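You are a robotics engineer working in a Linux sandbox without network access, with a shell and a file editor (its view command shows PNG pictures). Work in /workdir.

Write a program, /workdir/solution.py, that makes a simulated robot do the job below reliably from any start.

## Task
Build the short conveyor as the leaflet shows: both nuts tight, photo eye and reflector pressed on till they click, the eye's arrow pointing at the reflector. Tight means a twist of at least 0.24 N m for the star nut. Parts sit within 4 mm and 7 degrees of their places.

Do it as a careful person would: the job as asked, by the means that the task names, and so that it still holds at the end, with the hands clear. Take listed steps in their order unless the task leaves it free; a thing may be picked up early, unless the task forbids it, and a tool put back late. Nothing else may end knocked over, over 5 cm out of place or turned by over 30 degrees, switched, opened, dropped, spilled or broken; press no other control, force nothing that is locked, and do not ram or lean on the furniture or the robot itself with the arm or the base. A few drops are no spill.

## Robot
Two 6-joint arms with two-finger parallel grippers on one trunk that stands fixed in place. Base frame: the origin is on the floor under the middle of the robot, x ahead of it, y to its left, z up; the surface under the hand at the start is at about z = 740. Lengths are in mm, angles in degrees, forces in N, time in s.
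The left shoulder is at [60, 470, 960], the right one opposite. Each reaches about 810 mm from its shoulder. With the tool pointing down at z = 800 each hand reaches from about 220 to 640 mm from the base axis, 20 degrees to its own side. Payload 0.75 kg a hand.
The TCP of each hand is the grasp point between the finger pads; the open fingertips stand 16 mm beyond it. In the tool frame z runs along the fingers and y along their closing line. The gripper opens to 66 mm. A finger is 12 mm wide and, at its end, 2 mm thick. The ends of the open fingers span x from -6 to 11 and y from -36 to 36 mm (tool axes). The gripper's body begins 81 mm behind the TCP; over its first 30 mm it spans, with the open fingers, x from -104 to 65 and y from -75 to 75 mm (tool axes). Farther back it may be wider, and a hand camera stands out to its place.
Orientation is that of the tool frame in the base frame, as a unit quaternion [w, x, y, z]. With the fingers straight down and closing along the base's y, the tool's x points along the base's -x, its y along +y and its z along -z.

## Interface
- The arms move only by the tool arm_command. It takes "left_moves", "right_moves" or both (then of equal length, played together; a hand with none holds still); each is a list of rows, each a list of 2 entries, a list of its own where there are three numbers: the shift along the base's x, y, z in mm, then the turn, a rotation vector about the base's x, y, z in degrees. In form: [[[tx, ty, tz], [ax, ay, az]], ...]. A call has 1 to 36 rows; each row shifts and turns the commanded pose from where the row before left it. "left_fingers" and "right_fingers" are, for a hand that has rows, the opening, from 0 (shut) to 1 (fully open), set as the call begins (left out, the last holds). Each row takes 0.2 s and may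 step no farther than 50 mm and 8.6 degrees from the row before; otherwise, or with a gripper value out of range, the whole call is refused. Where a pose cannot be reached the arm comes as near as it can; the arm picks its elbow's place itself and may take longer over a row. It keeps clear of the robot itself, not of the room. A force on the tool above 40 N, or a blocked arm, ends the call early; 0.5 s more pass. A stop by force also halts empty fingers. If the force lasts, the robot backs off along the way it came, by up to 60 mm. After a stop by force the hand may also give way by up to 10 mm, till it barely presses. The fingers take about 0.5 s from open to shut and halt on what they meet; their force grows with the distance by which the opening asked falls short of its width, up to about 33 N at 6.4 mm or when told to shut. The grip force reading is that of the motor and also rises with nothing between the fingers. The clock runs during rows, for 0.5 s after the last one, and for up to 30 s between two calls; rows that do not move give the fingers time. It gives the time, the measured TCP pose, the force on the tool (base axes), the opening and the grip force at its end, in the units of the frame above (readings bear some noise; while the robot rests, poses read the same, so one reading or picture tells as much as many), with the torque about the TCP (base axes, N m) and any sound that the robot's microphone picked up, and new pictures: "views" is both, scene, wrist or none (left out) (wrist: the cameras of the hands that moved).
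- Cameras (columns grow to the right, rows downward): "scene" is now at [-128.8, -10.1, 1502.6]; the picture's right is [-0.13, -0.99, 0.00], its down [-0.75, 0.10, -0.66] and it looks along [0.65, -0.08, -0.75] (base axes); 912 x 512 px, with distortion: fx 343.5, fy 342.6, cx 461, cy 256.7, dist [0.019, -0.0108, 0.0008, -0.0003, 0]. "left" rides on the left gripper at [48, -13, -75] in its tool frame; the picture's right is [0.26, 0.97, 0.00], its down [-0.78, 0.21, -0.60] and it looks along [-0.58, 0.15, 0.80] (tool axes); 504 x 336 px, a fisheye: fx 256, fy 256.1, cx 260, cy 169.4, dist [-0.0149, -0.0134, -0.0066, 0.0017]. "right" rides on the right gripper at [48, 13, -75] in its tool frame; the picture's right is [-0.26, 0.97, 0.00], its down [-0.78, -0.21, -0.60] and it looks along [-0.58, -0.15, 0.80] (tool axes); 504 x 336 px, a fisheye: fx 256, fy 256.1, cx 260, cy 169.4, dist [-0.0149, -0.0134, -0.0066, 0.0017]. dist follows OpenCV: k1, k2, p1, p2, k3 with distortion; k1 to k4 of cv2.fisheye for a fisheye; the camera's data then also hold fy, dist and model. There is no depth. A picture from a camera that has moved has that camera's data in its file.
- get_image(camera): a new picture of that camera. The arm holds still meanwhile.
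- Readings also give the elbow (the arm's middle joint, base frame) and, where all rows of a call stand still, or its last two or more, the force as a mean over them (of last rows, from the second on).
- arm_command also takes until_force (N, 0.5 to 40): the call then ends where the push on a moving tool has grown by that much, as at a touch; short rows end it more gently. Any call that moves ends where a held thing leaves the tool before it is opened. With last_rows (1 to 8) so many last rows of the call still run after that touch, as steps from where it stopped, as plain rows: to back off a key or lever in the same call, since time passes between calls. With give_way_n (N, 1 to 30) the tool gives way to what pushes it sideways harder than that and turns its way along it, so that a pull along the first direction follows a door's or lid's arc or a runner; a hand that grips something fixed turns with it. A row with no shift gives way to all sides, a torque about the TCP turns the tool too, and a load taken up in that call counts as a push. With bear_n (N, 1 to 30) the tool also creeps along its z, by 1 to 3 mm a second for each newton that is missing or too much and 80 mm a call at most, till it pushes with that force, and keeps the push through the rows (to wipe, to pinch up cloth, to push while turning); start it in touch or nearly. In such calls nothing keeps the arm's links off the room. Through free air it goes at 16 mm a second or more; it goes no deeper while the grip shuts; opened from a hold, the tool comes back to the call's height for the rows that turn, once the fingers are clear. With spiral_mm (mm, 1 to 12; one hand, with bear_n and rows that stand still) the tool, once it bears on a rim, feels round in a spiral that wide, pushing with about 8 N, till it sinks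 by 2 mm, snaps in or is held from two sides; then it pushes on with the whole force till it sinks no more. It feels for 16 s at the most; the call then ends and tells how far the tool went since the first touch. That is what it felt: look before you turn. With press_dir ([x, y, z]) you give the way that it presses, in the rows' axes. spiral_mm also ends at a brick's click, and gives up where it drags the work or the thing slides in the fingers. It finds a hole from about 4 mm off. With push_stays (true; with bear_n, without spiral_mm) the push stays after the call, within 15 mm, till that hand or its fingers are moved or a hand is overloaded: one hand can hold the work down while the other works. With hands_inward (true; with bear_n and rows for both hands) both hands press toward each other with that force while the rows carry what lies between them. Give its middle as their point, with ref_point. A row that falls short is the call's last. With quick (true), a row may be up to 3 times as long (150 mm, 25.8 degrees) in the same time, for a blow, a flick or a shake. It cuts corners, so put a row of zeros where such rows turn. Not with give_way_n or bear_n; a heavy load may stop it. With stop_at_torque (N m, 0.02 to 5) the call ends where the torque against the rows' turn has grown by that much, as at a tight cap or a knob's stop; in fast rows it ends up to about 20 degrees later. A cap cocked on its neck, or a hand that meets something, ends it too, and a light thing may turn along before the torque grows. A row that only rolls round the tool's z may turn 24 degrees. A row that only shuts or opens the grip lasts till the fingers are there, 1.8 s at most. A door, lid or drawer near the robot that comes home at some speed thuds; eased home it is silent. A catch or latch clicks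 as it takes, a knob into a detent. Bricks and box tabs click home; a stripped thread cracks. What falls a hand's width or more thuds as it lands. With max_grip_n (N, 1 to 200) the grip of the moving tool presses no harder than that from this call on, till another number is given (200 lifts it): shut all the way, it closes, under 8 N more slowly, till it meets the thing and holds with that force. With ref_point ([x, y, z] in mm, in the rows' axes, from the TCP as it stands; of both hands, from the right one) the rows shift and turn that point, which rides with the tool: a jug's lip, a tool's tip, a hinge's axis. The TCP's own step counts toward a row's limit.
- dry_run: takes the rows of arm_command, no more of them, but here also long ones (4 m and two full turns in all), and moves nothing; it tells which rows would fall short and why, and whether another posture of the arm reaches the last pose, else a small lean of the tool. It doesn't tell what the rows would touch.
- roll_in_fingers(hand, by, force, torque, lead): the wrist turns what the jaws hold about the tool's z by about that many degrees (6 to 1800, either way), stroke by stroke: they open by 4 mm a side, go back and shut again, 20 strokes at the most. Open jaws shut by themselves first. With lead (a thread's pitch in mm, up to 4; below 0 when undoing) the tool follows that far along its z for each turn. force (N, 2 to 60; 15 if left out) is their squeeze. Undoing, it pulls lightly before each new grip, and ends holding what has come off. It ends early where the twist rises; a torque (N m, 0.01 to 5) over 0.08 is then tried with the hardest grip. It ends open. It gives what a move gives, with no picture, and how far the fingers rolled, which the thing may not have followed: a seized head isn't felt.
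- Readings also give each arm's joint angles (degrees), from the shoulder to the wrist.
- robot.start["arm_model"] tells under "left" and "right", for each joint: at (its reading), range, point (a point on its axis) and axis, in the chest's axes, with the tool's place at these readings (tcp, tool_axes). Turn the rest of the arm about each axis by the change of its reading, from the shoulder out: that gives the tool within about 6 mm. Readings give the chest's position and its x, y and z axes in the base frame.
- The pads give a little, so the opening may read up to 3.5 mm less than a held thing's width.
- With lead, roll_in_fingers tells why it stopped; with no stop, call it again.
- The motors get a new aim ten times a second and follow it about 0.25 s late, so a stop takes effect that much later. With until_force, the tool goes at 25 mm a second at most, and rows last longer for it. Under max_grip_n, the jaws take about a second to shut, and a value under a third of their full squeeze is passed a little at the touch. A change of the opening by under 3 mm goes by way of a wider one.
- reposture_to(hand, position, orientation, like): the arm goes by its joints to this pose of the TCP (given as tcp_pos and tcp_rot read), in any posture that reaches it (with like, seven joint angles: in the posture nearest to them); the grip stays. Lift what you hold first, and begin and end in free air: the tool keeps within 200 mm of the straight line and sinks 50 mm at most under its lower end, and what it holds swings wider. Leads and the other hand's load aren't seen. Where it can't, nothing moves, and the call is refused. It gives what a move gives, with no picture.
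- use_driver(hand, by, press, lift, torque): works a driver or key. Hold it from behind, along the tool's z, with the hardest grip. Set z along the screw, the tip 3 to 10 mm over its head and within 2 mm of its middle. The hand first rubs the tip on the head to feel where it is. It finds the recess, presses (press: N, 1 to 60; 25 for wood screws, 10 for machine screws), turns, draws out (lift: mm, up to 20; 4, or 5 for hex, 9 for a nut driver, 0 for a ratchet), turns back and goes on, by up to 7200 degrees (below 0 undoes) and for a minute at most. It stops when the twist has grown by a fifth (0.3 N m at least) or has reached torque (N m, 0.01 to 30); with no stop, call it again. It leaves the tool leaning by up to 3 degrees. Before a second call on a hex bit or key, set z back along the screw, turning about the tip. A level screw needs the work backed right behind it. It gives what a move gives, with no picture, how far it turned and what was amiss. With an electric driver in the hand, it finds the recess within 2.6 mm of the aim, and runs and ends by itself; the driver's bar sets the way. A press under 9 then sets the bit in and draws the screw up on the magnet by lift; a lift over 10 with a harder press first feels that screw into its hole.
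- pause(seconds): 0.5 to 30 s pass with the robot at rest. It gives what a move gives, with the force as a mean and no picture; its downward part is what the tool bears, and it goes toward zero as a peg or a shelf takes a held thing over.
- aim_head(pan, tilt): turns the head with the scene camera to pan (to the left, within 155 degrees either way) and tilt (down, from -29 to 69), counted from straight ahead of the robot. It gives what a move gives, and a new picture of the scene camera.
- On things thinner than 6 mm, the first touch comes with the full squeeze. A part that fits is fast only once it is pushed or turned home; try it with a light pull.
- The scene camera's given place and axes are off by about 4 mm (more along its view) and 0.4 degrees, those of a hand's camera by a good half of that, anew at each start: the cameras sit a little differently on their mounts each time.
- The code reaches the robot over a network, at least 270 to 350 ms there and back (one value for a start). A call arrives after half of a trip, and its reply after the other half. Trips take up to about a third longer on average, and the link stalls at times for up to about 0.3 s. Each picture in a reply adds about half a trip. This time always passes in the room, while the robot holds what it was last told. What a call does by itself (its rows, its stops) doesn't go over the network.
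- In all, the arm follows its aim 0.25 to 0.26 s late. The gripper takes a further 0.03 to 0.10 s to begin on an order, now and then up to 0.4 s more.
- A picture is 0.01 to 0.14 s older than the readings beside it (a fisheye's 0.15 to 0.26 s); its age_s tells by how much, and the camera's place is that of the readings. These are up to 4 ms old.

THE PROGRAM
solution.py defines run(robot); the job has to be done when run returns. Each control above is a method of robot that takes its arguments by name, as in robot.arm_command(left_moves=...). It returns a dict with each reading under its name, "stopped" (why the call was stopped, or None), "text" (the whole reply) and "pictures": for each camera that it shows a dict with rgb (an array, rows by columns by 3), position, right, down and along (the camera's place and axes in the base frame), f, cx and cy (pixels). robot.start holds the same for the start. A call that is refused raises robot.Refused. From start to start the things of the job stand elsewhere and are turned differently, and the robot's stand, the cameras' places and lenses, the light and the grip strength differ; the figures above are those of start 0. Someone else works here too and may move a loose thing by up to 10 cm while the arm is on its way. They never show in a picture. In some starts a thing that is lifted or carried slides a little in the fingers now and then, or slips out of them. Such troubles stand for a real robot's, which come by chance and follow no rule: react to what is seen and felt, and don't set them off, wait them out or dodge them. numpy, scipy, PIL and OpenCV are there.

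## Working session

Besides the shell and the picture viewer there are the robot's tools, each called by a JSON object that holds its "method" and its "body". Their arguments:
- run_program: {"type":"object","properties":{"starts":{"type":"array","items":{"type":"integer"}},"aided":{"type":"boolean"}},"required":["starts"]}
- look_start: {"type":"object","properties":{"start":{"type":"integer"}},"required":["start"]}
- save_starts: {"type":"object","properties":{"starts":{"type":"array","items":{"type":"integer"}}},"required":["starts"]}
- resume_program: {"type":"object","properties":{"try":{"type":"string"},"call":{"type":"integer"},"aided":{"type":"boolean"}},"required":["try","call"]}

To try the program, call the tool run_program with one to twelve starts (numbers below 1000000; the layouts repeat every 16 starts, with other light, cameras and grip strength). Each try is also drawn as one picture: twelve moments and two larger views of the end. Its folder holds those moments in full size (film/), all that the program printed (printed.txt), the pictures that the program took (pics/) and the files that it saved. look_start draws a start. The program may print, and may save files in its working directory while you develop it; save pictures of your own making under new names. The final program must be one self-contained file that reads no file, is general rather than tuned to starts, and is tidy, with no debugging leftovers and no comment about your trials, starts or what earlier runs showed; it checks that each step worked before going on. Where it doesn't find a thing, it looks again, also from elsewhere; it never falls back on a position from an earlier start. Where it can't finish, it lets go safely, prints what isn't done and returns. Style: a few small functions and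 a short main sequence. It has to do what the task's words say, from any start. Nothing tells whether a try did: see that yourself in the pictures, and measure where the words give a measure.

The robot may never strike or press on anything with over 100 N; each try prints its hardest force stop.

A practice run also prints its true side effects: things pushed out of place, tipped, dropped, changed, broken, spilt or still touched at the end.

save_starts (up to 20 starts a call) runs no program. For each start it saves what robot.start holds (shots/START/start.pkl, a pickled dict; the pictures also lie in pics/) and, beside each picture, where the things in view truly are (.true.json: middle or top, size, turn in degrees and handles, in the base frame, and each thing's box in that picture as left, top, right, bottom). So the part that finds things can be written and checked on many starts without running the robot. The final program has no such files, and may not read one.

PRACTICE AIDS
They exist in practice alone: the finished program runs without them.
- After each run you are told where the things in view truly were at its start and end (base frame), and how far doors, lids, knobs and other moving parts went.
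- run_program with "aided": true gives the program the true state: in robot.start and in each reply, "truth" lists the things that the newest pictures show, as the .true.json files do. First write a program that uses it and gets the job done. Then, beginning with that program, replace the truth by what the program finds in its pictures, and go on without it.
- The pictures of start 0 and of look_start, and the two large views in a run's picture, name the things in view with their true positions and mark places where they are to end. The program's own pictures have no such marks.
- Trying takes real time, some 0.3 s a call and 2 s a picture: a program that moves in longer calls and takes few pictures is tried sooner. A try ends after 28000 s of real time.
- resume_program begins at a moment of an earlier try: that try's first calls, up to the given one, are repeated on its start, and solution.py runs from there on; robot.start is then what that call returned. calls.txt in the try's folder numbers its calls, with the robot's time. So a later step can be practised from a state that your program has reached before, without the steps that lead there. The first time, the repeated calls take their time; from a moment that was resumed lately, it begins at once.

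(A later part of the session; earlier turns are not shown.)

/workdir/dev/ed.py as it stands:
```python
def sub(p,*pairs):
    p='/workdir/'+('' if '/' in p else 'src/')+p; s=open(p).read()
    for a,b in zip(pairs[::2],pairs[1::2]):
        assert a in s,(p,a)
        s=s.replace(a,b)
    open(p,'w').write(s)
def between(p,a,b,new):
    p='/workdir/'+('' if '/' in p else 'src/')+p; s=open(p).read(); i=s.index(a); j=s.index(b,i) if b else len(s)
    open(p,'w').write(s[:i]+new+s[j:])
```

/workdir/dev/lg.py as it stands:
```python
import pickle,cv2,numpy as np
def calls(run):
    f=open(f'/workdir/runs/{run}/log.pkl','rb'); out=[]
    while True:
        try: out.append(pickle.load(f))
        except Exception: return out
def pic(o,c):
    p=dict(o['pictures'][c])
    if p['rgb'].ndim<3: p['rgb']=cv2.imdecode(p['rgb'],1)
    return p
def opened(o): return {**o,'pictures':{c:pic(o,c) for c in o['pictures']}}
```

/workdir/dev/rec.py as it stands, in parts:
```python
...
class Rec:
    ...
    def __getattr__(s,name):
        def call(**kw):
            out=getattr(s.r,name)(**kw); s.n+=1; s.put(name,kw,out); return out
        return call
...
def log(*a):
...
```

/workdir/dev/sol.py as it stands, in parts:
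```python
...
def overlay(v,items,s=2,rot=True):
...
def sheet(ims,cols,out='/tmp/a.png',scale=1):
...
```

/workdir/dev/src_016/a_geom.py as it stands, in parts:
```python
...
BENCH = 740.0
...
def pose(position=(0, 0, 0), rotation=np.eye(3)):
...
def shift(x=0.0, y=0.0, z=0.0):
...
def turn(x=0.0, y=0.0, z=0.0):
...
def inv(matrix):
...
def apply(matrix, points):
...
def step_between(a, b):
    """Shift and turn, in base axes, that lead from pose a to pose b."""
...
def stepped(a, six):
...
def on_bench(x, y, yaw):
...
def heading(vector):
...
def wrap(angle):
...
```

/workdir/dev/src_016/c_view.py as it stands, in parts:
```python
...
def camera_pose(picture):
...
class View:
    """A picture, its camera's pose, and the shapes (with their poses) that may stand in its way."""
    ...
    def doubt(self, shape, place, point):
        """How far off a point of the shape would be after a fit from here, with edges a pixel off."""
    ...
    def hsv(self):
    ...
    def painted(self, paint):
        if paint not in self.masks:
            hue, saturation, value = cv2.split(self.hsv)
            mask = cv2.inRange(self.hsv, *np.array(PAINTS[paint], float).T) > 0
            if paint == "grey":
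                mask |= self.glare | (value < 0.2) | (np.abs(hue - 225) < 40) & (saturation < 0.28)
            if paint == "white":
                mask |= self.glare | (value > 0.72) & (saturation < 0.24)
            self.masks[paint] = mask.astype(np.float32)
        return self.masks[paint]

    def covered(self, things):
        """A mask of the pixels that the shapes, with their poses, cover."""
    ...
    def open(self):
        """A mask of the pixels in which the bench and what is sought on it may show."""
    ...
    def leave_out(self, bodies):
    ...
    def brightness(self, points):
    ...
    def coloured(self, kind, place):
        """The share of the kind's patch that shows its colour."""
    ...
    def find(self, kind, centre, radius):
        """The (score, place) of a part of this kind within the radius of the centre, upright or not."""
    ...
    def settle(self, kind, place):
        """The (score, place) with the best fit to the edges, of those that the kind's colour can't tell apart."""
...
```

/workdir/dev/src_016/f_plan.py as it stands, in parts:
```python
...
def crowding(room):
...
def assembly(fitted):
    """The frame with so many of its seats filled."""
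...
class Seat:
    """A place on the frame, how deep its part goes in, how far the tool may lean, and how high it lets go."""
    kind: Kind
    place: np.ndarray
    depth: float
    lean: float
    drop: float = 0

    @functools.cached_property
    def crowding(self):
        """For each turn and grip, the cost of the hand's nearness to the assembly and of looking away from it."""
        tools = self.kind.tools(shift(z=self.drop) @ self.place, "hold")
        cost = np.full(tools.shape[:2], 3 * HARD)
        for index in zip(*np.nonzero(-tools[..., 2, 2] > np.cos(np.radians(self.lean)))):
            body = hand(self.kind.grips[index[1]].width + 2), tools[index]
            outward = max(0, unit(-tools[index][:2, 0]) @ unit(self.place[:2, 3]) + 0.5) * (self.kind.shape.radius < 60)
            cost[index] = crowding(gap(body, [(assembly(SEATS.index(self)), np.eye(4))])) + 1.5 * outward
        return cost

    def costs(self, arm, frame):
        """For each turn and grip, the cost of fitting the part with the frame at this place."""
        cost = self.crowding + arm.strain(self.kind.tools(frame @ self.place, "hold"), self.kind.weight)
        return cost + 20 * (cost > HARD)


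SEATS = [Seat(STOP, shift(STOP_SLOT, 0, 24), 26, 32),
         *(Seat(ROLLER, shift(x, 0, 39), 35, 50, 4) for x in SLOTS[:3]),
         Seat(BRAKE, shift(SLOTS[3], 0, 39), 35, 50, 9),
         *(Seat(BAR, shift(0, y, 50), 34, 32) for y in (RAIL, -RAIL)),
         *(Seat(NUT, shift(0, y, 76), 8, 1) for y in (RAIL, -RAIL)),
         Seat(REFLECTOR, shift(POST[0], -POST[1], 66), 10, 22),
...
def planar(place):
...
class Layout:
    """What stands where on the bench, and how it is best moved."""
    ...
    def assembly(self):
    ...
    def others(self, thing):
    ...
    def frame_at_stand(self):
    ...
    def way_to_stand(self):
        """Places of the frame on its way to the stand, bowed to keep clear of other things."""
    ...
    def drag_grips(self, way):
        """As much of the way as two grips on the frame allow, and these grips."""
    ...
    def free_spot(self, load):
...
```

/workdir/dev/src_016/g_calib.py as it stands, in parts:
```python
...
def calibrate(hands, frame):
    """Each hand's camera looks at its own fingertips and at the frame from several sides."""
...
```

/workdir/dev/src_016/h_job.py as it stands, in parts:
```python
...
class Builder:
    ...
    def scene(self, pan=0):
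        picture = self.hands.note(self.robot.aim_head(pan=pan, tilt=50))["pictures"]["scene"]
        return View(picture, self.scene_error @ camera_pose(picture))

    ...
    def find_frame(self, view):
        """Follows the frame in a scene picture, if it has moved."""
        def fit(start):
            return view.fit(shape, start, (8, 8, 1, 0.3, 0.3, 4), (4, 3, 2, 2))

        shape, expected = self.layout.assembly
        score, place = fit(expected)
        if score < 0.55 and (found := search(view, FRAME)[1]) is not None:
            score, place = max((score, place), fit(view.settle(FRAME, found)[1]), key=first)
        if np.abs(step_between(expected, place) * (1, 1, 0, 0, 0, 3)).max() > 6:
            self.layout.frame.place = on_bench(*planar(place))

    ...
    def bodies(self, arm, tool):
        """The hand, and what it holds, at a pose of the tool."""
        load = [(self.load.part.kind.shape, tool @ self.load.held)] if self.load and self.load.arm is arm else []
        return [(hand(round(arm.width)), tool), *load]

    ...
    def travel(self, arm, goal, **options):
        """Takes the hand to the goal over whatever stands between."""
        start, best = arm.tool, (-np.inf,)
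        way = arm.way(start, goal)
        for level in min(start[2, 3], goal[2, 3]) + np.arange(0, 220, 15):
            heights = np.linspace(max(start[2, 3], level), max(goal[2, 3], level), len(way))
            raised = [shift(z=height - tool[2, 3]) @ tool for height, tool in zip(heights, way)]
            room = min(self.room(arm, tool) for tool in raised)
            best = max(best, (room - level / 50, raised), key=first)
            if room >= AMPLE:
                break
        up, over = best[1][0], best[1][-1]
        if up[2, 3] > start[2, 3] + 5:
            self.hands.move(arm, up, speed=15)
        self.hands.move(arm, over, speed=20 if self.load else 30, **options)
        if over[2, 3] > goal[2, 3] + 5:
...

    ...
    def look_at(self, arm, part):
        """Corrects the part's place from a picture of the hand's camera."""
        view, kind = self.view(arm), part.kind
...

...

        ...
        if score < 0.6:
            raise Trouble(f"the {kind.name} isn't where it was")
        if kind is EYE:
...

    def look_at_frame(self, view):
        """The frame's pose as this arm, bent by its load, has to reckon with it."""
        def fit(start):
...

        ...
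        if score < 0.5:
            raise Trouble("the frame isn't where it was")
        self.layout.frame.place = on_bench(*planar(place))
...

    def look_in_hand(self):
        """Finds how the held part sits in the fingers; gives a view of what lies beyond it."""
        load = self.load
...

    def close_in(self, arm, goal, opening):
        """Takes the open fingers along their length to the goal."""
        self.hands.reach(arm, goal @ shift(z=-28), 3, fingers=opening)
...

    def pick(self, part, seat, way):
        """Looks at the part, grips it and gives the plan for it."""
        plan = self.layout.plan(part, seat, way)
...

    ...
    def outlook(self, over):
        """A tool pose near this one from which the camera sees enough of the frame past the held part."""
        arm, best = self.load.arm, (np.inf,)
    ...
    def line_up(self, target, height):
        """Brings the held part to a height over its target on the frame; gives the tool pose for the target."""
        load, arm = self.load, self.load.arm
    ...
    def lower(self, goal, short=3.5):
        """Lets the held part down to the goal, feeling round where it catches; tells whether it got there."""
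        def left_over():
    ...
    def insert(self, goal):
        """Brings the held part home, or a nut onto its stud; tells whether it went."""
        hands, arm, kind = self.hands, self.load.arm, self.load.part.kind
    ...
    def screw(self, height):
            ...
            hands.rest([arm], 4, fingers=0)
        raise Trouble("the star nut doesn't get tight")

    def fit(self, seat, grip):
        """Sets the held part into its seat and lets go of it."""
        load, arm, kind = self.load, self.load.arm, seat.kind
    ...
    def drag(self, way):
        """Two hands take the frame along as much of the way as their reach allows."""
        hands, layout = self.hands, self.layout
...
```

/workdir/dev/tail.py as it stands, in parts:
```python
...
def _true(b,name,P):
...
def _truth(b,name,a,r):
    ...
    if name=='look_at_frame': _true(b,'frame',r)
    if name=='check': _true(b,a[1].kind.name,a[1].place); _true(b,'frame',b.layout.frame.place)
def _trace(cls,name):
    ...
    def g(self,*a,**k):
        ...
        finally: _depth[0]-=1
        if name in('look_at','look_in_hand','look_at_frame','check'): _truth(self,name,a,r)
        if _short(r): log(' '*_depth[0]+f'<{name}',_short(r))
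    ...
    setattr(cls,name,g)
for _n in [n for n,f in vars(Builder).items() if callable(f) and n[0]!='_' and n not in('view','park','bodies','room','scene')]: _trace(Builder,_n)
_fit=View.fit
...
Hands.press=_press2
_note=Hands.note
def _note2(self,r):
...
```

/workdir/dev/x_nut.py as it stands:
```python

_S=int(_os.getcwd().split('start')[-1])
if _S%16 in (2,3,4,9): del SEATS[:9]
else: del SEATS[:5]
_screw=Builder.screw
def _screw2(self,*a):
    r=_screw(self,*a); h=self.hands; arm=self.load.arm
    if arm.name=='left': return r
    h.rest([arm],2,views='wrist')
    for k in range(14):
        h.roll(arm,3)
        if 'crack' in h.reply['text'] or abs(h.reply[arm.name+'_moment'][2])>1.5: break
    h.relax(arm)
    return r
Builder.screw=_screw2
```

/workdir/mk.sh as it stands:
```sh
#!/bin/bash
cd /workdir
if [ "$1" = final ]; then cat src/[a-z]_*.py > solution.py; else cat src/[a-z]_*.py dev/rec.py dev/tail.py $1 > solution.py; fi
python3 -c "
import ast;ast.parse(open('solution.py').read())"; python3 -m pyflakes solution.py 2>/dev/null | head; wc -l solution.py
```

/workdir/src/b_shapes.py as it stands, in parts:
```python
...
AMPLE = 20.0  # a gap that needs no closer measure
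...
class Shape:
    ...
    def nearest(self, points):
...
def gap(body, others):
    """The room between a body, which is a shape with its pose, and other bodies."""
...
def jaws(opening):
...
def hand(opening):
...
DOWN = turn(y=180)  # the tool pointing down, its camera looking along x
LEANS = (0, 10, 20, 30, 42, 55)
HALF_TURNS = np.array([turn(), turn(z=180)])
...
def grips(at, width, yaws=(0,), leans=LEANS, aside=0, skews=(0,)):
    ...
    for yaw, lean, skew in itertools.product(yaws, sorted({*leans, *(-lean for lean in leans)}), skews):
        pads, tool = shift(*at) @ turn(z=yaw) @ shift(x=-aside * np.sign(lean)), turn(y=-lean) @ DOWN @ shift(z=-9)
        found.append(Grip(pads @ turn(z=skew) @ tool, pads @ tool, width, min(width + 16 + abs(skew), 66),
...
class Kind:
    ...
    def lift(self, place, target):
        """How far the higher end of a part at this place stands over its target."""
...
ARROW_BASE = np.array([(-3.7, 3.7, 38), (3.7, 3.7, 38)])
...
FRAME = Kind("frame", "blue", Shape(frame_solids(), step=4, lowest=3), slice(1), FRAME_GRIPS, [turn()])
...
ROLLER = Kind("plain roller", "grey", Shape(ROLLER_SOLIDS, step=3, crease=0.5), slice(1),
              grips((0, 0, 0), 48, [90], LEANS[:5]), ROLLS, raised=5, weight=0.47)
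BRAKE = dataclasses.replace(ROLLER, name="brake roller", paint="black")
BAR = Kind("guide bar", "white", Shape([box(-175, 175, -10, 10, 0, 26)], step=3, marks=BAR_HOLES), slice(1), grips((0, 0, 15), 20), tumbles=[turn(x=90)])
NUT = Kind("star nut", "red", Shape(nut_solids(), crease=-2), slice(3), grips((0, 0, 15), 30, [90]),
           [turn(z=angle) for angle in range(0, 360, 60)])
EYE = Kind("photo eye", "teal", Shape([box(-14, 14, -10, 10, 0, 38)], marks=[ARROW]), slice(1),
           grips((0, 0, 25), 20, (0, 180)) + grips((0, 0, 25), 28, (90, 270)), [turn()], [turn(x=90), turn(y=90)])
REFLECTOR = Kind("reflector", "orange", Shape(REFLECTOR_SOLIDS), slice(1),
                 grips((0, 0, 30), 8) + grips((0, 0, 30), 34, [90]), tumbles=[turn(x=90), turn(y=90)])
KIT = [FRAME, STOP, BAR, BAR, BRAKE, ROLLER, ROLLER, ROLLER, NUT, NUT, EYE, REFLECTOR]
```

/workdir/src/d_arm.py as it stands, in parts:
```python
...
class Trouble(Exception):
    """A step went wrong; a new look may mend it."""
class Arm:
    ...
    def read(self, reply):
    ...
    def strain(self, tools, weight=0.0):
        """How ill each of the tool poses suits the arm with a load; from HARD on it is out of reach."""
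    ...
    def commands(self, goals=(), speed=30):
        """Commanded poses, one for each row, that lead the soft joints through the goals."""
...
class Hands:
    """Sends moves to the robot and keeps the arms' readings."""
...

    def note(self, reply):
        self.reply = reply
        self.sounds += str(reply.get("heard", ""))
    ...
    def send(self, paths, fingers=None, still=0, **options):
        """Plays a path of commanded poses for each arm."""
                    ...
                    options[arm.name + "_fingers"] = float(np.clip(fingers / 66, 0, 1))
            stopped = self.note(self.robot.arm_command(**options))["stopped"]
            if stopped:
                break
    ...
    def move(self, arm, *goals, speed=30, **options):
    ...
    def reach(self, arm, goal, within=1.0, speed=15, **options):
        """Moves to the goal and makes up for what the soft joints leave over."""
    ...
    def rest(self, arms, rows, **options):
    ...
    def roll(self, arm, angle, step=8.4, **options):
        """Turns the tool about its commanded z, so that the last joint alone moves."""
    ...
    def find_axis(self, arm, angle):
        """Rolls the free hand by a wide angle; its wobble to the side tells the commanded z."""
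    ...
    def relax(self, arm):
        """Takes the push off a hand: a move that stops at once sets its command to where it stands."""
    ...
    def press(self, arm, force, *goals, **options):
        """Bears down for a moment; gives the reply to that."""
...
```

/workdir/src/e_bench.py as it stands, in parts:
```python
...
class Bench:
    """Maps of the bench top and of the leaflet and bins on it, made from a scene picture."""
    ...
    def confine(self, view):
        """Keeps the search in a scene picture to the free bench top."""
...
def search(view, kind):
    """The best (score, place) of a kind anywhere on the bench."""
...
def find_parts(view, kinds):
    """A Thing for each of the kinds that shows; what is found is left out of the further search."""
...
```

```bash
cd /workdir/src; rm h_job.py; cat > h_look.py <<'EOF'
# ---------------------------------------------------------------- looking

PANS = (0, 15, -15)


@dataclasses.dataclass
class Load:
    """A part in a hand."""
    arm: Arm
    part: Thing
    grip: Grip
    held: np.ndarray  # its pose in the tool frame
    origin: np.ndarray  # where it was picked up
    target: np.ndarray = None  # its pose on the frame, once it is bound there
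    tries: int = 0
    turned: float = 0

    def tool_for(self, place):
        return place @ inv(self.held)

    @property
    def gripped(self):
        return abs(self.arm.width - self.grip.width) < 6


class Watcher:
    """Keeps track of where things are."""

    def __init__(self, robot):
        self.robot, self.hands = robot, Hands(robot)
        self.layout, self.scene_error = None, np.eye(4)
        self.load = None  # what a hand holds
        self.placed = None  # the load that was let go at its seat and doesn't count as fitted yet

    def scene(self, pan):
        picture = self.hands.note(self.robot.aim_head(pan=pan, tilt=50))["pictures"]["scene"]
        return View(picture, self.scene_error @ camera_pose(picture))

    def get_ready(self, pan):
        """Finds the whole kit on the bench and calibrates the arms on the frame."""
        self.hands.send({arm: arm.commands([arm.parking]) for arm in self.hands.arms}, fingers=66)
        view = self.scene(pan)
        bench = Bench(view)
        bench.confine(view)
        things = find_parts(view, KIT)
        if len(things) < len(KIT):
            raise Trouble("some parts of the kit are not to be seen")
        frame = calibrate(self.hands, things[0].place)
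        self.scene_error = shift(*(frame - things[0].place)[:2, 3])
        for thing in things:
            thing.place = self.scene_error @ thing.place
        things[0].place = frame
        self.layout = Layout(self.hands.arms, bench, things)

    def survey(self, pan):
        """Looks over the bench for things that aren't where they were."""
        def evidence(part):
            edges, _ = view.fit(part.kind.shape, part.place, (3, 3, 1, 0.3, 0.3, 3), (3, 2, 2))
            return max(view.coloured(part.kind, part.place), edges - 0.15)

        layout, view = self.layout, self.scene(pan)
        layout.bench.confine(view)
        self.find_frame(view)
        set_in = [self.placed.part] if self.placed else []
        view.leave_out([layout.assembly] + [part.body for part in set_in])
        there = {part: evidence(part) for part in layout.parts if part not in set_in}
        view.leave_out([part.body for part in there if there[part] > 0.5])
        for part in there:
            for found in find_parts(view, [part.kind]) if there[part] <= 0.5 else ():
                view.blockers.pop()
                if evidence(found) > there[part] + 0.2:
                    part.place = found.place

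    def find_frame(self, view):
        """Follows the frame in a scene picture, if it has moved."""
        def fit(start):
            return view.fit(shape, start, (8, 8, 1, 0.3, 0.3, 4), (4, 3, 2, 2))

        shape, expected = self.layout.assembly
        score, place = fit(expected)
        if score < 0.55 and (found := search(view, FRAME)[1]) is not None:
            score, place = max((score, place), fit(view.settle(FRAME, found)[1]), key=first)
        if np.abs(step_between(expected, place) * (1, 1, 0, 0, 0, 3)).max() > 6:
            self.layout.frame.place = on_bench(*planar(place))

    def view(self, arm):
        picture = self.hands.picture(arm)
        return View(picture, arm.tool @ arm.mount, [(jaws(round(arm.width)), arm.tool)])

    def look_at(self, arm, part):
        """Corrects the part's place from a picture of the hand's camera."""
        def fit(start):
            score, place = view.fit(kind.shape, start, (5, 5, 2, 0.5, 0.5, 4), (8, 6, 4, 3, 2, 2))
            return score * (view.coloured(kind, place) > (0.35 if score > 0.85 else 0.6)), place

        view, kind = self.view(arm), part.kind
        view.blockers.append(self.layout.assembly)
        view.open = view.open * (1 - view.covered(self.layout.others(part)))
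        score, place = fit(part.place)
        if score < 0.75:
            starts = [shift(x, y) @ part.place for x, y in itertools.product(range(-20, 21, 10), repeat=2)]
            found = [view.find(kind, part.place[:2, 3], radius)[1] for radius in (25, 130)]
            starts += [view.settle(kind, start)[1] for start in found if start is not None]
            score, place = max(map(fit, starts), key=first)
        if score < 0.6:
            raise Trouble(f"the {kind.name} isn't where it was")
        if kind is EYE:
            place = max(place @ HALF_TURNS, key=lambda each: view.brightness(apply(each, ARROW_BASE)))
        part.place = place

    def look_at_frame(self, view):
        """The frame's pose as this arm, bent by its load, has to reckon with it."""
        def fit(start):
            return view.fit(shape, start, (6, 6, 6, 1, 1, 2), (8, 6, 4, 3, 2, 2))

        shape, expected = self.layout.assembly
        score, place = max(fit(expected), fit(shift(z=5) @ expected), key=first)
        if score < 0.65:
            offsets = itertools.product((-9, 0, 9), (-9, 0, 9), [2], [0], [0], (-4, 0, 4))
            score, place = max((score, place), *(fit(stepped(expected, offset)) for offset in offsets), key=first)
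        if score < 0.5:
            raise Trouble("the frame isn't where it was")
        self.layout.frame.place = on_bench(*planar(place))
        return place

    def look_in_hand(self):
        """Finds how the held part sits in the fingers; gives a view of what lies beyond it."""
        load = self.load
        view = self.view(load.arm)
        own = View(view.picture, load.arm.mount, [(jaws(round(load.arm.width)), np.eye(4))])
        shape, down = load.part.kind.shape, -load.arm.tool[2, :3]
        score, held = own.fit(shape, load.held, (1.5, 0.5, 1.5, 0.3, 0.7, 0.3), (4, 3, 2, 2))
        for enough, slides, tips in ((0.7, (0, 4, 8, 13), (0, -6, 6)),
                                     (0.55 * (shape.radius > 60), (0, 6, -6, -11), range(-24, 25, 6))):
            for slid, tipped in itertools.product(slides, tips) if score < enough else ():
                start = shift(*slid * down) @ shift(z=PAD) @ turn(y=tipped) @ shift(z=-PAD) @ load.held
                other, place = own.fit(shape, start, (3, 0.7, 3, 1, 3, 1), (8, 6, 4, 3, 2, 2))
                score, held = max((score, held), (other - 0.15, place), key=first)
        if score < 0.3 or not load.gripped:
            raise Trouble(f"the {load.part.kind.name} doesn't sit in the fingers")
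        load.held, load.part.place = held, load.arm.tool @ held
        view.blockers.append(load.part.body)
        return view


EOF
cat > i_move.py <<'EOF'
# ---------------------------------------------------------------- handling

class Mover(Watcher):
    """Picks parts up and puts them down, and moves the frame."""

    def bodies(self, arm, tool):
        """The hand, and what it holds, at a pose of the tool."""
        load = [(self.load.part.kind.shape, tool @ self.load.held)] if self.load and self.load.arm is arm else []
        return [(hand(round(arm.width)), tool), *load]

    def room(self, arm, tool):
        return min(self.layout.gap(body, self.load and self.load.part) for body in self.bodies(arm, tool))

    def travel(self, arm, goal, **options):
        """Takes the hand to the goal over whatever stands between."""
        start, best = arm.tool, (-np.inf,)
        way = arm.way(start, goal)
        for level in min(start[2, 3], goal[2, 3]) + np.arange(0, 220, 15):
            heights = np.linspace(max(start[2, 3], level), max(goal[2, 3], level), len(way))
            raised = [shift(z=height - tool[2, 3]) @ tool for height, tool in zip(heights, way)]
            room = min(self.room(arm, tool) for tool in raised)
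            best = max(best, (room - level / 50, raised), key=first)
            if room >= AMPLE:
                break
        up, over = best[1][0], best[1][-1]
        if up[2, 3] > start[2, 3] + 5:
            self.hands.move(arm, up, speed=15)
        self.hands.move(arm, over, speed=20 if self.load else 30, **options)
        if over[2, 3] > goal[2, 3] + 5:
            self.hands.move(arm, goal, speed=15)

    def park(self, but=None):
        for arm in self.hands.arms:
            if arm is not but and np.linalg.norm((arm.tool - arm.parking)[:3, 3]) > 60:
                self.travel(arm, arm.parking)

    def close_in(self, arm, goal, opening):
        """Takes the open fingers along their length to the goal."""
        self.hands.reach(arm, goal @ shift(z=-28), 3, fingers=opening)
        self.hands.move(arm, goal @ shift(z=-10), speed=8)
        self.hands.reach(arm, goal, 1.5, speed=8)

    def shut(self, load):
        self.hands.rest([load.arm], 4, fingers=0)
        if not -6 < load.arm.width - load.grip.width < 5 + 9 * (load.grip.pick != load.grip.hold).any():
            raise Trouble(f"the fingers missed the {load.part.kind.name}")

    def pick(self, part, seat, way):
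        """Looks at the part, grips it and gives the plan for it."""
        plan = self.layout.plan(part, seat, way)
        for back in (90, 45, 45, 45):
            arm, last = plan.arm, plan.pick
            self.park(but=arm)
            self.travel(arm, last @ shift(z=-back), fingers=66)
            self.look_at(arm, part)
            plan = self.layout.plan(part, seat, way)
            if back < 90 and plan.arm is arm and np.abs(step_between(last, plan.pick)).max() < 6:
                break
        else:
            raise Trouble(f"the looks at the {part.kind.name} don't agree")
        grip = part.kind.grips[plan.grip]
        self.close_in(arm, plan.pick, grip.opening)
        off = (inv(plan.pick) @ arm.tool)[:3, 3]
        load = Load(arm, part, grip, inv(grip.hold @ shift(off[0], 0, off[2])), part.place)
        self.shut(load)
        self.load = load
        return plan

    def let_go(self, arm, opening):
        self.load = None
        self.hands.rest([arm], 3, fingers=opening)
        self.hands.move(arm, arm.tool @ shift(z=-45), speed=10)

    def put_down(self, spot):
        load, arm = self.load, self.load.arm
        spot = min(spot @ load.part.kind.alike, key=lambda place: arm.strain(load.tool_for(place)))
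        self.travel(arm, load.tool_for(shift(z=30) @ spot))
        self.look_in_hand()
        self.hands.reach(arm, load.tool_for(shift(z=12) @ spot), 3)
        self.hands.move(arm, load.tool_for(shift(z=-1) @ spot), speed=5)
        load.part.place = spot
        self.let_go(arm, load.grip.opening)

    def put_away(self):
        self.put_down(self.load.origin if self.load.part.kind.raised else self.layout.free_spot(self.load))

    def draw_back(self):
        """Lifts low hands clear after a trouble, with what they still hold."""
        if self.load and not self.load.gripped:
            self.load = None
        for arm in self.hands.arms:
            if arm.tool[2, 3] < BENCH + 125 and self.load:
                self.hands.move(arm, shift(z=50) @ arm.tool, speed=8)
            elif arm.tool[2, 3] < BENCH + 125:
                self.let_go(arm, min(arm.width + 14, 66))

    def drag(self, way):
        """Two hands take the frame along as much of the way as their reach allows."""
        hands, layout = self.hands, self.layout
        way, grips = layout.drag_grips(way)
        for arm, grip in grips.items():
            self.travel(arm, way[0] @ grip.pick @ shift(z=-70), fingers=grip.opening + 8)
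            self.close_in(arm, self.look_at_frame(self.view(arm)) @ grip.pick, grip.opening + 8)
        hands.rest(hands.arms, 4, fingers=0)
        holds = {arm: inv(way[0]) @ arm.tool for arm in grips}
        try:
            for places in (way[1:], way[-1:]):
                hands.send({arm: arm.commands(places @ hold) for arm, hold in holds.items()})
        finally:
            ends = [planar(arm.tool @ inv(hold)) for arm, hold in holds.items()]
            layout.frame.place = on_bench(*np.mean(ends, axis=0)[:2], ends[0][2] + wrap(ends[1][2] - ends[0][2]) / 2)
        for arm in grips:
            hands.relax(arm)
        hands.rest(hands.arms, 3, fingers=42)
        hands.send({arm: arm.commands([arm.tool @ shift(z=-60)], 15) for arm in grips})
        self.look_at_frame(self.view(hands.left))


EOF
cat > j_build.py <<'EOF'
# ---------------------------------------------------------------- fitting

NUT_RUN, NUT_TURNS = 7, 3.5  # how far a nut runs down its stud, and in how many turns at the least
TIGHT = 0.36  # the twist, in N m as read, at which a nut is tight with some to spare
FULL_ROLL = 155  # how far the last joint turns from its middle


class Builder(Mover):
    """Fits the parts to the frame."""

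    @property
    def missing(self):
        return SEATS[self.layout.fitted if self.layout else 0:]

    def outlook(self, over):
        """A tool pose near this one from which the camera sees enough of the frame past the held part."""
        arm, best = self.load.arm, (np.inf,)
        point = apply(inv(self.layout.frame.place) @ over, self.load.held[:3, 3])
        for aside in sorted(itertools.product(*[range(-80, 81, 40)] * 2, (0, 30)), key=np.linalg.norm):
            tool = shift(*aside) @ over
            cost = np.linalg.norm(aside) / 200 + (arm.strain(tool) - arm.strain(over)).clip(0) / 10
            if cost < best[0] - 0.15:
                view = View(self.hands.last_picture[arm], tool @ arm.mount, self.bodies(arm, tool))
                view.blockers[0] = jaws(round(arm.width)), tool
                cost += view.doubt(*self.layout.assembly, point) + crowding(self.room(arm, tool)) / 2
                best = min(best, (cost, tool), key=first)
        return best[1]

    def line_up(self, target, height):
        """Brings the held part to a height over its target on the frame; gives the tool pose for the target."""
        load, arm = self.load, self.load.arm
        self.travel(arm, self.outlook(load.tool_for(shift(z=height + 15) @ self.layout.frame.place @ target)))
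        frame = self.look_at_frame(self.look_in_hand())
        self.travel(arm, load.tool_for(shift(z=height + 15) @ frame @ target))
        for _ in range(3):
            view = self.look_in_hand()
            frame = view.fit(self.layout.assembly[0], frame, (1, 1, 1, 0.2, 0.2, 0.2), (3, 2, 2))[1]
            goal = load.tool_for(frame @ target)
            for above in (8, 3, 0):
                self.hands.move(arm, shift(z=height + above) @ goal, speed=8)
            if np.linalg.norm(step_between(arm.tool, goal) * (1, 1, 0, 2, 2, 2)) < 1.5:
                break
            self.hands.move(arm, shift(z=height + 15) @ goal)
        return goal

    def lower(self, goal, patience=1):
        """Lets the held part down until it is at the goal or rests on something; tells whether it got there."""
        arm, stalls = self.load.arm, 0
        for _ in range(20):
            left = arm.tool[2, 3] - goal[2, 3]
            if left < 1.5 or stalls == patience:
                break
            height = max(left - 7, 0)
            self.hands.move(arm, shift(z=height) @ goal, speed=5)
            stalls = stalls + 1 if arm.tool[2, 3] - goal[2, 3] > (left + height) / 2 else 0
        return left < 3.5

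    def is_down(self, place):
        """Whether the hand's camera shows both ends of the held part down at this place."""
        self.look_in_hand()
        return self.load.part.kind.lift(self.load.part.place, place) < 5

    def work_in(self, goal):
        """Lets the held part down to the goal, feeling round where it catches; tells whether it got there."""
        arm, kind, place, goal = self.load.arm, self.load.part.kind, goal @ self.load.held, goal.copy()
        for yaw in (0, 0, 0, 1, -1, 0):
            if self.lower(stepped(goal, np.r_[0, 0, 0, 0, 0, yaw])):
                if kind is BAR:
                    self.hands.press(arm, 8, spiral_mm=3)
                if kind.shape.radius < 60 or self.is_down(place):
                    return True
            before = arm.tool[2, 3]
            self.hands.press(arm, 8, spiral_mm=4)
            if arm.tool[2, 3] < before - 2:
                goal[:2, 3] = arm.tool[:2, 3]
        return self.lower(goal)

    def insert(self, goal):
        """Brings the held part home, or a nut onto its stud; tells whether it went."""
        hands, load, kind = self.hands, self.load, self.load.part.kind
        if kind in (ROLLER, BRAKE):
            return self.lower(goal, patience=2) and self.is_down(goal @ load.held)
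        if kind in (EYE, REFLECTOR):
            hands.sounds = ""
            self.work_in(shift(z=4) @ goal)
            hands.press(load.arm, 20)
            return hands.clicked
        went = self.work_in(shift(z=NUT_RUN * (kind is NUT)) @ goal)
        if went and kind is NUT:
            hands.press(load.arm, 6, spiral_mm=3)
        return went

    def fit(self, seat):
        """Sets the held part into its seat and lets go of it."""
        load, arm = self.load, self.load.arm
        for _ in range(3):
            if self.insert(self.line_up(shift(z=seat.drop) @ load.target, seat.depth - seat.drop + 3)):
                break
            self.hands.move(arm, shift(z=seat.depth + 15) @ arm.tool, speed=8)
        else:
            raise Trouble(f"the {seat.kind.name} doesn't go into its seat")
        self.load, self.placed = None, load
        load.part.place = self.layout.frame.place @ load.target
        if seat.kind is NUT:
            self.stroke(load)
        self.let_go(arm, load.grip.width + seat.release)
        self.confirm(seat)

    def stroke(self, nut):
        """Turns the gripped nut as far as the wrist allows; tells whether it got tight."""
        hands, arm, before = self.hands, nut.arm, nut.arm.rolled
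        stopped = hands.roll(arm, max(FULL_ROLL - before, 1), 4.2, stop_at_torque=0.3)["stopped"]
        nut.turned += arm.rolled - before
        return stopped and any(hands.roll(arm, 3)[arm.name + "_moment"][2] > TIGHT for _ in range(4))

    def tighten(self, nut, frame):
        """Runs a nut down its stud, stroke by stroke, until it is tight."""
        hands, arm = self.hands, nut.arm
        middle = (shift(z=1.5) @ frame @ nut.target @ nut.grip.hold)[:3, 3]
        hands.roll(arm, FULL_ROLL - arm.rolled)
        hands.find_axis(arm, -300)
        for _ in range(12):
            goal = shift(*middle) @ turn(z=heading(arm.tool[:3, 1]) - 90) @ DOWN
            if np.linalg.norm(step_between(arm.tool, goal)) > 4.5:
                self.close_in(arm, goal, 52)
            self.shut(nut)
            if self.stroke(nut) and nut.turned > 360 * NUT_TURNS:
                return self.let_go(arm, 52)
            hands.rest([arm], 2, fingers=52)
            hands.roll(arm, -60 * max((arm.rolled + FULL_ROLL + 10) // 60, 0))
        raise Trouble("the star nut doesn't get tight")

    def look_at_seat(self, back):
        """The frame's pose, and whether the part that was set in sits right, as seen from so far behind its grip."""
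        load, arm, kind = self.placed, self.placed.arm, self.placed.part.kind
        load.part.place = self.layout.frame.place @ load.target
        tool = load.tool_for(load.part.place) @ shift(z=-back)
        if np.linalg.norm(step_between(arm.tool, tool)) > 20:
            self.travel(arm, tool)
        self.hands.rest([arm], 2, fingers=66)
        view = self.view(arm)
        view.blockers.append(load.part.body)
        frame = self.look_at_frame(view)
        view.blockers[-1] = self.layout.assembly[0], frame
        score, place = view.fit(kind.shape, frame @ load.target, (2, 2, 3, 2, 2, 1), (4, 3, 2, 2))
        return frame, score > 0.53 and kind.lift(place, frame @ load.target) < 4

    def confirm(self, seat):
        """Counts the part that was set in as fitted, or takes hold of it again if it doesn't sit right."""
        load, (frame, right) = self.placed, self.look_at_seat(45)
        if seat.kind is NUT:
            self.tighten(load, frame)
        elif not right and not self.look_at_seat(80)[1]:
            goal = load.tool_for(frame @ shift(z=seat.drop) @ load.target)
            self.close_in(load.arm, goal, load.grip.width + seat.release)
            self.shut(load)
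            self.load, self.placed = load, None
            raise Trouble(f"the {seat.kind.name} doesn't sit right")
        self.placed = None
        self.layout.parts.remove(load.part)
        self.layout.fitted += 1

    def carry(self, part, seat, way):
        """Takes a part into its seat, or to a spot on the way there."""
        plan = self.pick(part, seat, way)
        if plan.spot is not None:
            self.put_down(plan.spot)
        elif len(way) > 1:
            self.let_go(plan.arm, self.load.grip.opening)
        else:
            costs = seat.costs(plan.arm, self.layout.frame.place)[:, plan.grip]
            self.load.target = seat.place @ seat.kind.alike[costs.argmin()]
            self.fit(seat)

    def bring_frame(self):
        """Takes a part out of the frame's way to its stand, or else the frame along that way."""
        layout = self.layout
        way, waiting = layout.way_to_stand(), list(layout.parts)
        for seat in sorted(self.missing, key=lambda seat: seat.kind is not BAR):
            if not seat.kind.raised:
                part = layout.nearest(waiting, seat, way)
                waiting.remove(part)
                if layout.plan(part, seat, way).spot is not None:
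                    return self.carry(part, seat, way)
        self.drag(way)

    def go_on_with_load(self, seat):
        self.load.tries += 1
        if self.load.target is None or self.load.tries > 2 + 2 * bool(seat.kind.raised):
            self.put_away()
        else:
            self.fit(seat)

    def step(self, troubles):
        """Does the next piece of the job; after troubles it looks from another side."""
        layout, seat, pan = self.layout, self.missing[0], PANS[troubles % len(PANS)]
        if troubles:
            self.draw_back()
        if not layout:
            return self.get_ready(pan)
        if self.load:
            return self.go_on_with_load(seat)
        if troubles > 3:
            self.placed = None
        self.park()
        self.survey(pan)
        if self.placed:
            self.confirm(seat)
        elif layout.frame_at_stand():
            self.carry(layout.nearest(layout.parts, seat, [layout.frame.place]), seat, [layout.frame.place])
        else:
            self.bring_frame()

    def stand_clear(self):
        """Puts down what is still held and takes the hands away."""
        self.draw_back()
        if self.load:
            self.put_away()
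        if self.layout:
            self.park()


EOF
cat > z_main.py <<'EOF'
# ---------------------------------------------------------------- the job

MOST_STEPS, MOST_TROUBLES = 50, 7  # in all, and one after another


def worked(action, *arguments):
    try:
        action(*arguments)
    except Trouble as trouble:
        print("Trouble:", trouble)
        return False
    return True


def run(robot):
    builder, troubles = Builder(robot), 0
    for _ in range(MOST_STEPS):
        troubles = 0 if worked(builder.step, troubles) else troubles + 1
        if not builder.missing or troubles == MOST_TROUBLES:
            break
    if not any(worked(builder.stand_clear) for _ in range(3)):
        print("Not done: the hands are not clear")
    for seat in builder.missing:
        print("Not done: the", seat.kind.name)
EOF
cd ../dev; python3 - <<'EOF'
from ed import *
sub('b_shapes.py','LEANS = (0','PAD = 9  # from the TCP on to the middle of the pads\nLEANS = (0','@ shift(z=-9)','@ shift(z=-PAD)')
sub('f_plan.py','''how far the tool may lean, and how high it lets go."""''','''and how far the tool may lean there."""''','''    drop: float = 0
''','''    drop: float = 0  # how high over it the fingers let go
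    release: float = 10  # how far they open for that
''','35, 50, 9)','35, 50, 9, 5)')
sub('dev/tail.py',"for _n in [n for n,f in vars(Builder).items() if callable(f) and n[0]!='_' and n not in('view','park','bodies','room','scene')]: _trace(Builder,_n)",
"for _c in (Watcher,Mover,Builder):\n    for _n in [n for n,f in vars(_c).items() if callable(f) and n[0]!='_' and n not in('view','park','bodies','room','scene')]: _trace(_c,_n)",
"    if name=='check': _true(b,a[1].kind.name,a[1].place); _true(b,'frame',b.layout.frame.place)","    if name=='look_at_seat': log(' '*_depth[0]+' verdict',r[1]); _true(b,b.placed.part.kind.name,r[0]@b.placed.target)",
"'look_at_frame','check')","'look_at_frame','look_at_seat')",
"_note=Hands.note","""_lift=Kind.lift
def _lift2(self,*a):
    r=_lift(self,*a); log(' '*_depth[0]+f'lift {r:.1f}'); return r
Kind.lift=_lift2
_fa=Hands.find_axis
def _fa2(self,arm,a):
    b=arm.axis; _fa(self,arm,a); log(' '*_depth[0]+'axis',np.degrees(arm.axis-b))
Hands.find_axis=_fa2
_note=Hands.note""")
sub('dev/rec.py',"            out=getattr","            assert s.n<1400,'too many calls'\n            out=getattr")
EOF
cd ..; ./mk.sh; grep -n "Refused" src/*.py
```

```text
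1721 solution.py
```

```bash
cd /workdir; for r in runs/016_*; do head -3000 $r/dev.txt | awk '/>pick/{n=0} />look_at /{n++} /<pick/{printf "%d",n}'; echo -n ' '; done; echo; cd dev; python3 - <<'EOF'
from ed import *
sub('d_arm.py','''            stopped = self.note(self.robot.arm_command(**options))["stopped"]
''','''            stopped = self.call("arm_command", **options)["stopped"]
''','''    def note(self, reply):
''','''    def call(self, control, **arguments):
        try:
            return self.note(getattr(self.robot, control)(**arguments))
        except self.robot.Refused as refusal:
            raise Trouble(refusal) from refusal

    def note(self, reply):
''')
sub('h_look.py','self.hands.note(self.robot.aim_head(pan=pan, tilt=50))','self.hands.call("aim_head", pan=pan, tilt=50)','''        self.robot, self.hands = robot, Hands(robot)
        self.layout, self.scene_error = None, np.eye(4)
''','''        self.hands, self.layout, self.scene_error = Hands(robot), None, np.eye(4)
''')
EOF
cat > t47.py <<'EOF'
from sol import *
import re
for run in ('016_start101','016_start102','016_start105'):
    C=calls(run); L=open(f'/workdir/runs/{run}/dev.txt').read(); out=[]
    for m in re.finditer(r'>look_at #(\d+) t\d+ (left|right) guide bar',L):
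        n=int(m[1])+1; h=m[2]; p=pic(C[n][4],h)
        P=max((pickle.load(open(f,'rb')) for f in glob.glob(f'/workdir/runs/{run}/ov/{n:04d}_*.pkl')),key=lambda x:x[3])
        q=C[n][4][h+'_tcp_rot']; tcp=pose(C[n][4][h+'_tcp_pos'],Rotation.from_quat(q[1:]+q[:1]).as_matrix())
        v=View(p,P[0],[(jaws(66),P[0]@inv(inv(tcp)@camera_pose(p)))])
        out.append('%.2f/%.2f'%(P[3],v.coloured(BAR,P[2])))
    print(run,*out)
EOF
python3 t47.py; time python3 t45.py "[None]"
```

```text
242222222222222 2222222222222222 2 2222222222222 222222222222222222222222222222222222222222222222222222222222222222 22222222 22222222222222222  222222222222222 222222222222222222222 2222222222222222222 2222222222222222322 
016_start101 0.89/0.90 0.91/0.95 0.92/0.92 1.00/0.97 0.77/0.90 0.75/0.93 0.86/0.92 0.82/0.96 0.90/0.93 0.91/0.97
016_start102 0.98/0.88 0.86/0.96 0.84/0.63 0.74/0.38 0.70/0.96 0.86/0.60 0.85/0.60 0.98/0.81 0.63/0.77 0.87/0.92 0.81/0.57 0.98/0.37 0.98/0.82 0.99/0.79 0.98/0.35
016_start105 1.00/0.87 0.99/0.88 1.00/0.83 0.87/0.96 0.93/0.90 1.00/0.85 1.00/0.96 1.00/0.82 0.98/0.91 0.68/0.75 1.00/0.82 0.93/0.93
2 [128. 144. 110.] None [('plain roller', 27)]

real	1m22.737s
user	2m24.923s
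sys	0m0.497s
```

```bash
cd /workdir/dev; cat > t48.py <<'EOF'
from sol import *
import re
run='016_start102'
C=calls(run); L=open(f'/workdir/runs/{run}/dev.txt').read(); ims=[]
for m in re.finditer(r'>look_at #(\d+) t\d+ (left|right) guide bar',L):
    n=int(m[1])+1; h=m[2]; p=pic(C[n][4],h)
    P=max((pickle.load(open(f,'rb')) for f in glob.glob(f'/workdir/runs/{run}/ov/{n:04d}_*.pkl')),key=lambda x:x[3])
    q=C[n][4][h+'_tcp_rot']; tcp=pose(C[n][4][h+'_tcp_pos'],Rotation.from_quat(q[1:]+q[:1]).as_matrix())
    v=View(p,P[0],[(jaws(66),P[0]@inv(inv(tcp)@camera_pose(p)))])
    if v.coloured(BAR,P[2])<.4 and P[3]>.9:
        m=(v.covered([(BAR.patch,P[2])])*v.open*(1-v.painted('white')))>0
        print(np.percentile(v.rgb[m],(10,50,90),axis=0),np.percentile(v.hsv[m],(10,50,90),axis=0))
        ims+=[overlay(v,[(BAR.shape,P[2])],1,False),cv2.cvtColor(np.uint8(v.painted('white')*255),cv2.COLOR_GRAY2BGR)]
sheet(ims[:2],2,scale=.8)
EOF
python3 t48.py
```

```text
[[126. 135. 114.]
 [225. 222. 215.]
 [227. 225. 222.]] [[ 93.3    0.05   0.42]
 [121.41   0.05   0.69]
 [146.96   0.16   0.7 ]]
[[124.  135.6 114. ]
 [228.  225.  218. ]
 [230.  228.  225. ]] [[ 96.19   0.05   0.41]
 [123.61   0.05   0.69]
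 [146.64   0.17   0.7 ]]
```

View /tmp/a.png

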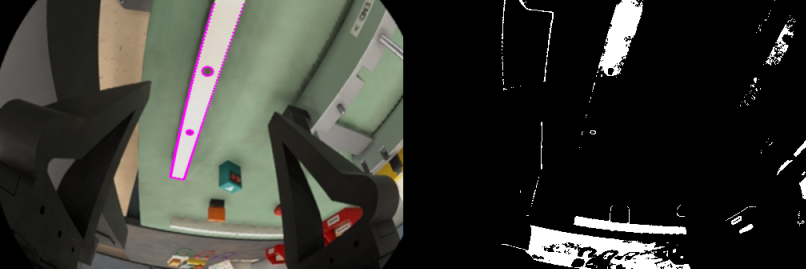

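```bash
cd /workdir/dev; python3 - <<'EOF'
from ed import *
sub('c_view.py','self.glare | (value > 0.72) & (saturation < 0.24)','self.glare | (value > 0.72) & (saturation < 0.24) | (value > 0.58) & (saturation < 0.1)')
sub('i_move.py','''        else:
            raise Trouble(f"the looks at the {part.kind.name} don't agree")
        grip =''','''        else:
            arm = plan.arm
            self.park(but=arm)
            self.travel(arm, plan.pick @ shift(z=-45), fingers=66)
        grip =''')
EOF
python3 t47.py; time python3 t45.py "[None]"; cd ..; ./mk.sh
```

```text
016_start101 0.89/0.91 0.91/0.96 0.92/0.92 1.00/0.97 0.77/0.91 0.75/0.94 0.86/0.92 0.82/0.97 0.90/0.93 0.91/0.97
016_start102 0.98/0.90 0.86/0.97 0.84/0.89 0.74/0.88 0.70/0.99 0.86/0.95 0.85/0.89 0.98/0.86 0.63/0.79 0.87/0.97 0.81/0.96 0.98/0.87 0.98/0.86 0.99/0.84 0.98/0.86
016_start105 1.00/0.88 0.99/0.89 1.00/0.86 0.87/0.96 0.93/0.90 1.00/0.86 1.00/0.97 1.00/0.82 0.98/0.93 0.68/0.77 1.00/0.83 0.93/0.94
2 [128. 144. 110.] None [('plain roller', 27)]

1728 solution.py
real	1m20.835s
user	2m25.641s
sys	0m0.373s
```

```bash
cd /workdir; printf '\ndel SEATS[:4]\n' > dev/x_nut.py; ./mk.sh dev/x_nut.py
```

```text
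1730 solution.py
```

{"method": "run_program", "body": {"starts": [112,113], "aided": true}}

```text
start 112: the program ran to its end; ended at 1473 s after 525 calls; force stops 1, the hardest at 40 N; side effects: none; picture: runs/018_start112/film.png
truly, at the start (base frame, mm): conveyor frame middle [544.0, -78.0, 782.0], turned -88.0 degrees; plain roller middle [366.0, 273.0, 769.0], turned -3.0 degrees; plain roller middle [526.0, 264.0, 769.0], turned -3.0 degrees; plain roller middle [606.0, 259.0, 769.0], turned -3.0 degrees; brake roller middle [446.0, 268.0, 769.0], turned -3.0 degrees; end stop middle [562.0, -453.0, 770.0], turned 79.0 degrees; guide bar middle [297.0, -46.0, 753.0], turned -89.0 degrees; guide bar middle [349.0, -111.0, 753.0], turned 90.0 degrees; star nut middle [473.0, -308.0, 750.0], turned -145.0 degrees; star nut middle [553.0, -305.0, 750.0], turned -129.0 degrees; photo eye middle [307.0, -379.0, 759.0], turned 30.0 degrees; reflector middle [318.0, -445.0, 762.0], turned 81.0 degrees; roller cradle middle [486.0, 266.0, 746.0], turned -93.0 degrees
truly, at the end (base frame, mm): conveyor frame middle [414.0, 3.0, 782.0], turned -180.0 degrees; plain roller middle [366.0, 273.0, 769.0], turned -3.0 degrees; plain roller middle [526.0, 264.0, 769.0], turned -3.0 degrees; plain roller middle [606.0, 259.0, 769.0], turned -3.0 degrees; brake roller middle [299.0, 3.0, 778.0], turned 0.0 degrees; end stop middle [562.0, -453.0, 770.0], turned 79.0 degrees; guide bar middle [413.0, 86.0, 803.0], turned 0.0 degrees; guide bar middle [414.0, -78.0, 803.0], turned 0.0 degrees; star nut middle [413.0, 85.0, 826.0], turned -77.0 degrees; star nut middle [414.0, -79.0, 826.0], turned -147.0 degrees; photo eye middle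 [300.0, -105.0, 825.0], turned 180.0 degrees; reflector middle [299.0, 111.0, 828.0], turned -180.0 degrees
sim 1472 cpu 81

start 113: the program ran to its end; ended at 1528 s after 577 calls; force stops 2, the hardest at 40 N; side effects: none; picture: runs/018_start113/film.png
truly, at the start (base frame, mm): conveyor frame middle [512.0, 47.0, 782.0], turned -88.0 degrees; plain roller middle [424.0, 384.0, 769.0], turned 4.0 degrees; plain roller middle [584.0, 396.0, 769.0], turned 4.0 degrees; plain roller middle [664.0, 402.0, 769.0], turned 4.0 degrees; brake roller middle [504.0, 390.0, 769.0], turned 4.0 degrees; end stop middle [653.0, -296.0, 770.0], turned 148.0 degrees; guide bar middle [302.0, 69.0, 753.0], turned -88.0 degrees; guide bar middle [351.0, 14.0, 753.0], turned -88.0 degrees; star nut middle [436.0, -217.0, 750.0], turned -5.0 degrees; star nut middle [525.0, -202.0, 750.0], turned -173.0 degrees; photo eye middle [304.0, -257.0, 759.0], turned -46.0 degrees; reflector middle [419.0, -281.0, 762.0], turned -67.0 degrees
truly, at the end (base frame, mm): conveyor frame middle [411.0, 4.0, 782.0], turned -178.0 degrees; plain roller middle [425.0, 384.0, 769.0], turned 4.0 degrees; plain roller middle [584.0, 396.0, 769.0], turned 4.0 degrees; plain roller middle [664.0, 402.0, 769.0], turned 4.0 degrees; brake roller middle [297.0, 0.0, 778.0], turned 2.0 degrees; end stop middle [653.0, -296.0, 770.0], turned 148.0 degrees; guide bar middle [409.0, 85.0, 803.0], turned 2.0 degrees; guide bar middle [414.0, -78.0, 803.0], turned -179.0 degrees; star nut middle [413.0, -78.0, 826.0], turned -31.0 degrees; star nut middle [409.0, 86.0, 826.0], turned -138.0 degrees; photo eye middle [300.0, -108.0, 825.0], turned -178.0 degrees;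 reflector middle [294.0, 108.0, 828.0], turned 1.0 degrees
Trouble: stopped in row 29 (left hand): the force on the tool passed its limit at 40 N (the readings are from after the stop); the commanded pose is now the measured one
Trouble: the star nut doesn't sit in the fingers
Trouble: the star nut doesn't sit in the fingers
Trouble: the reflector isn't where it was
sim 1528 cpu 91
```

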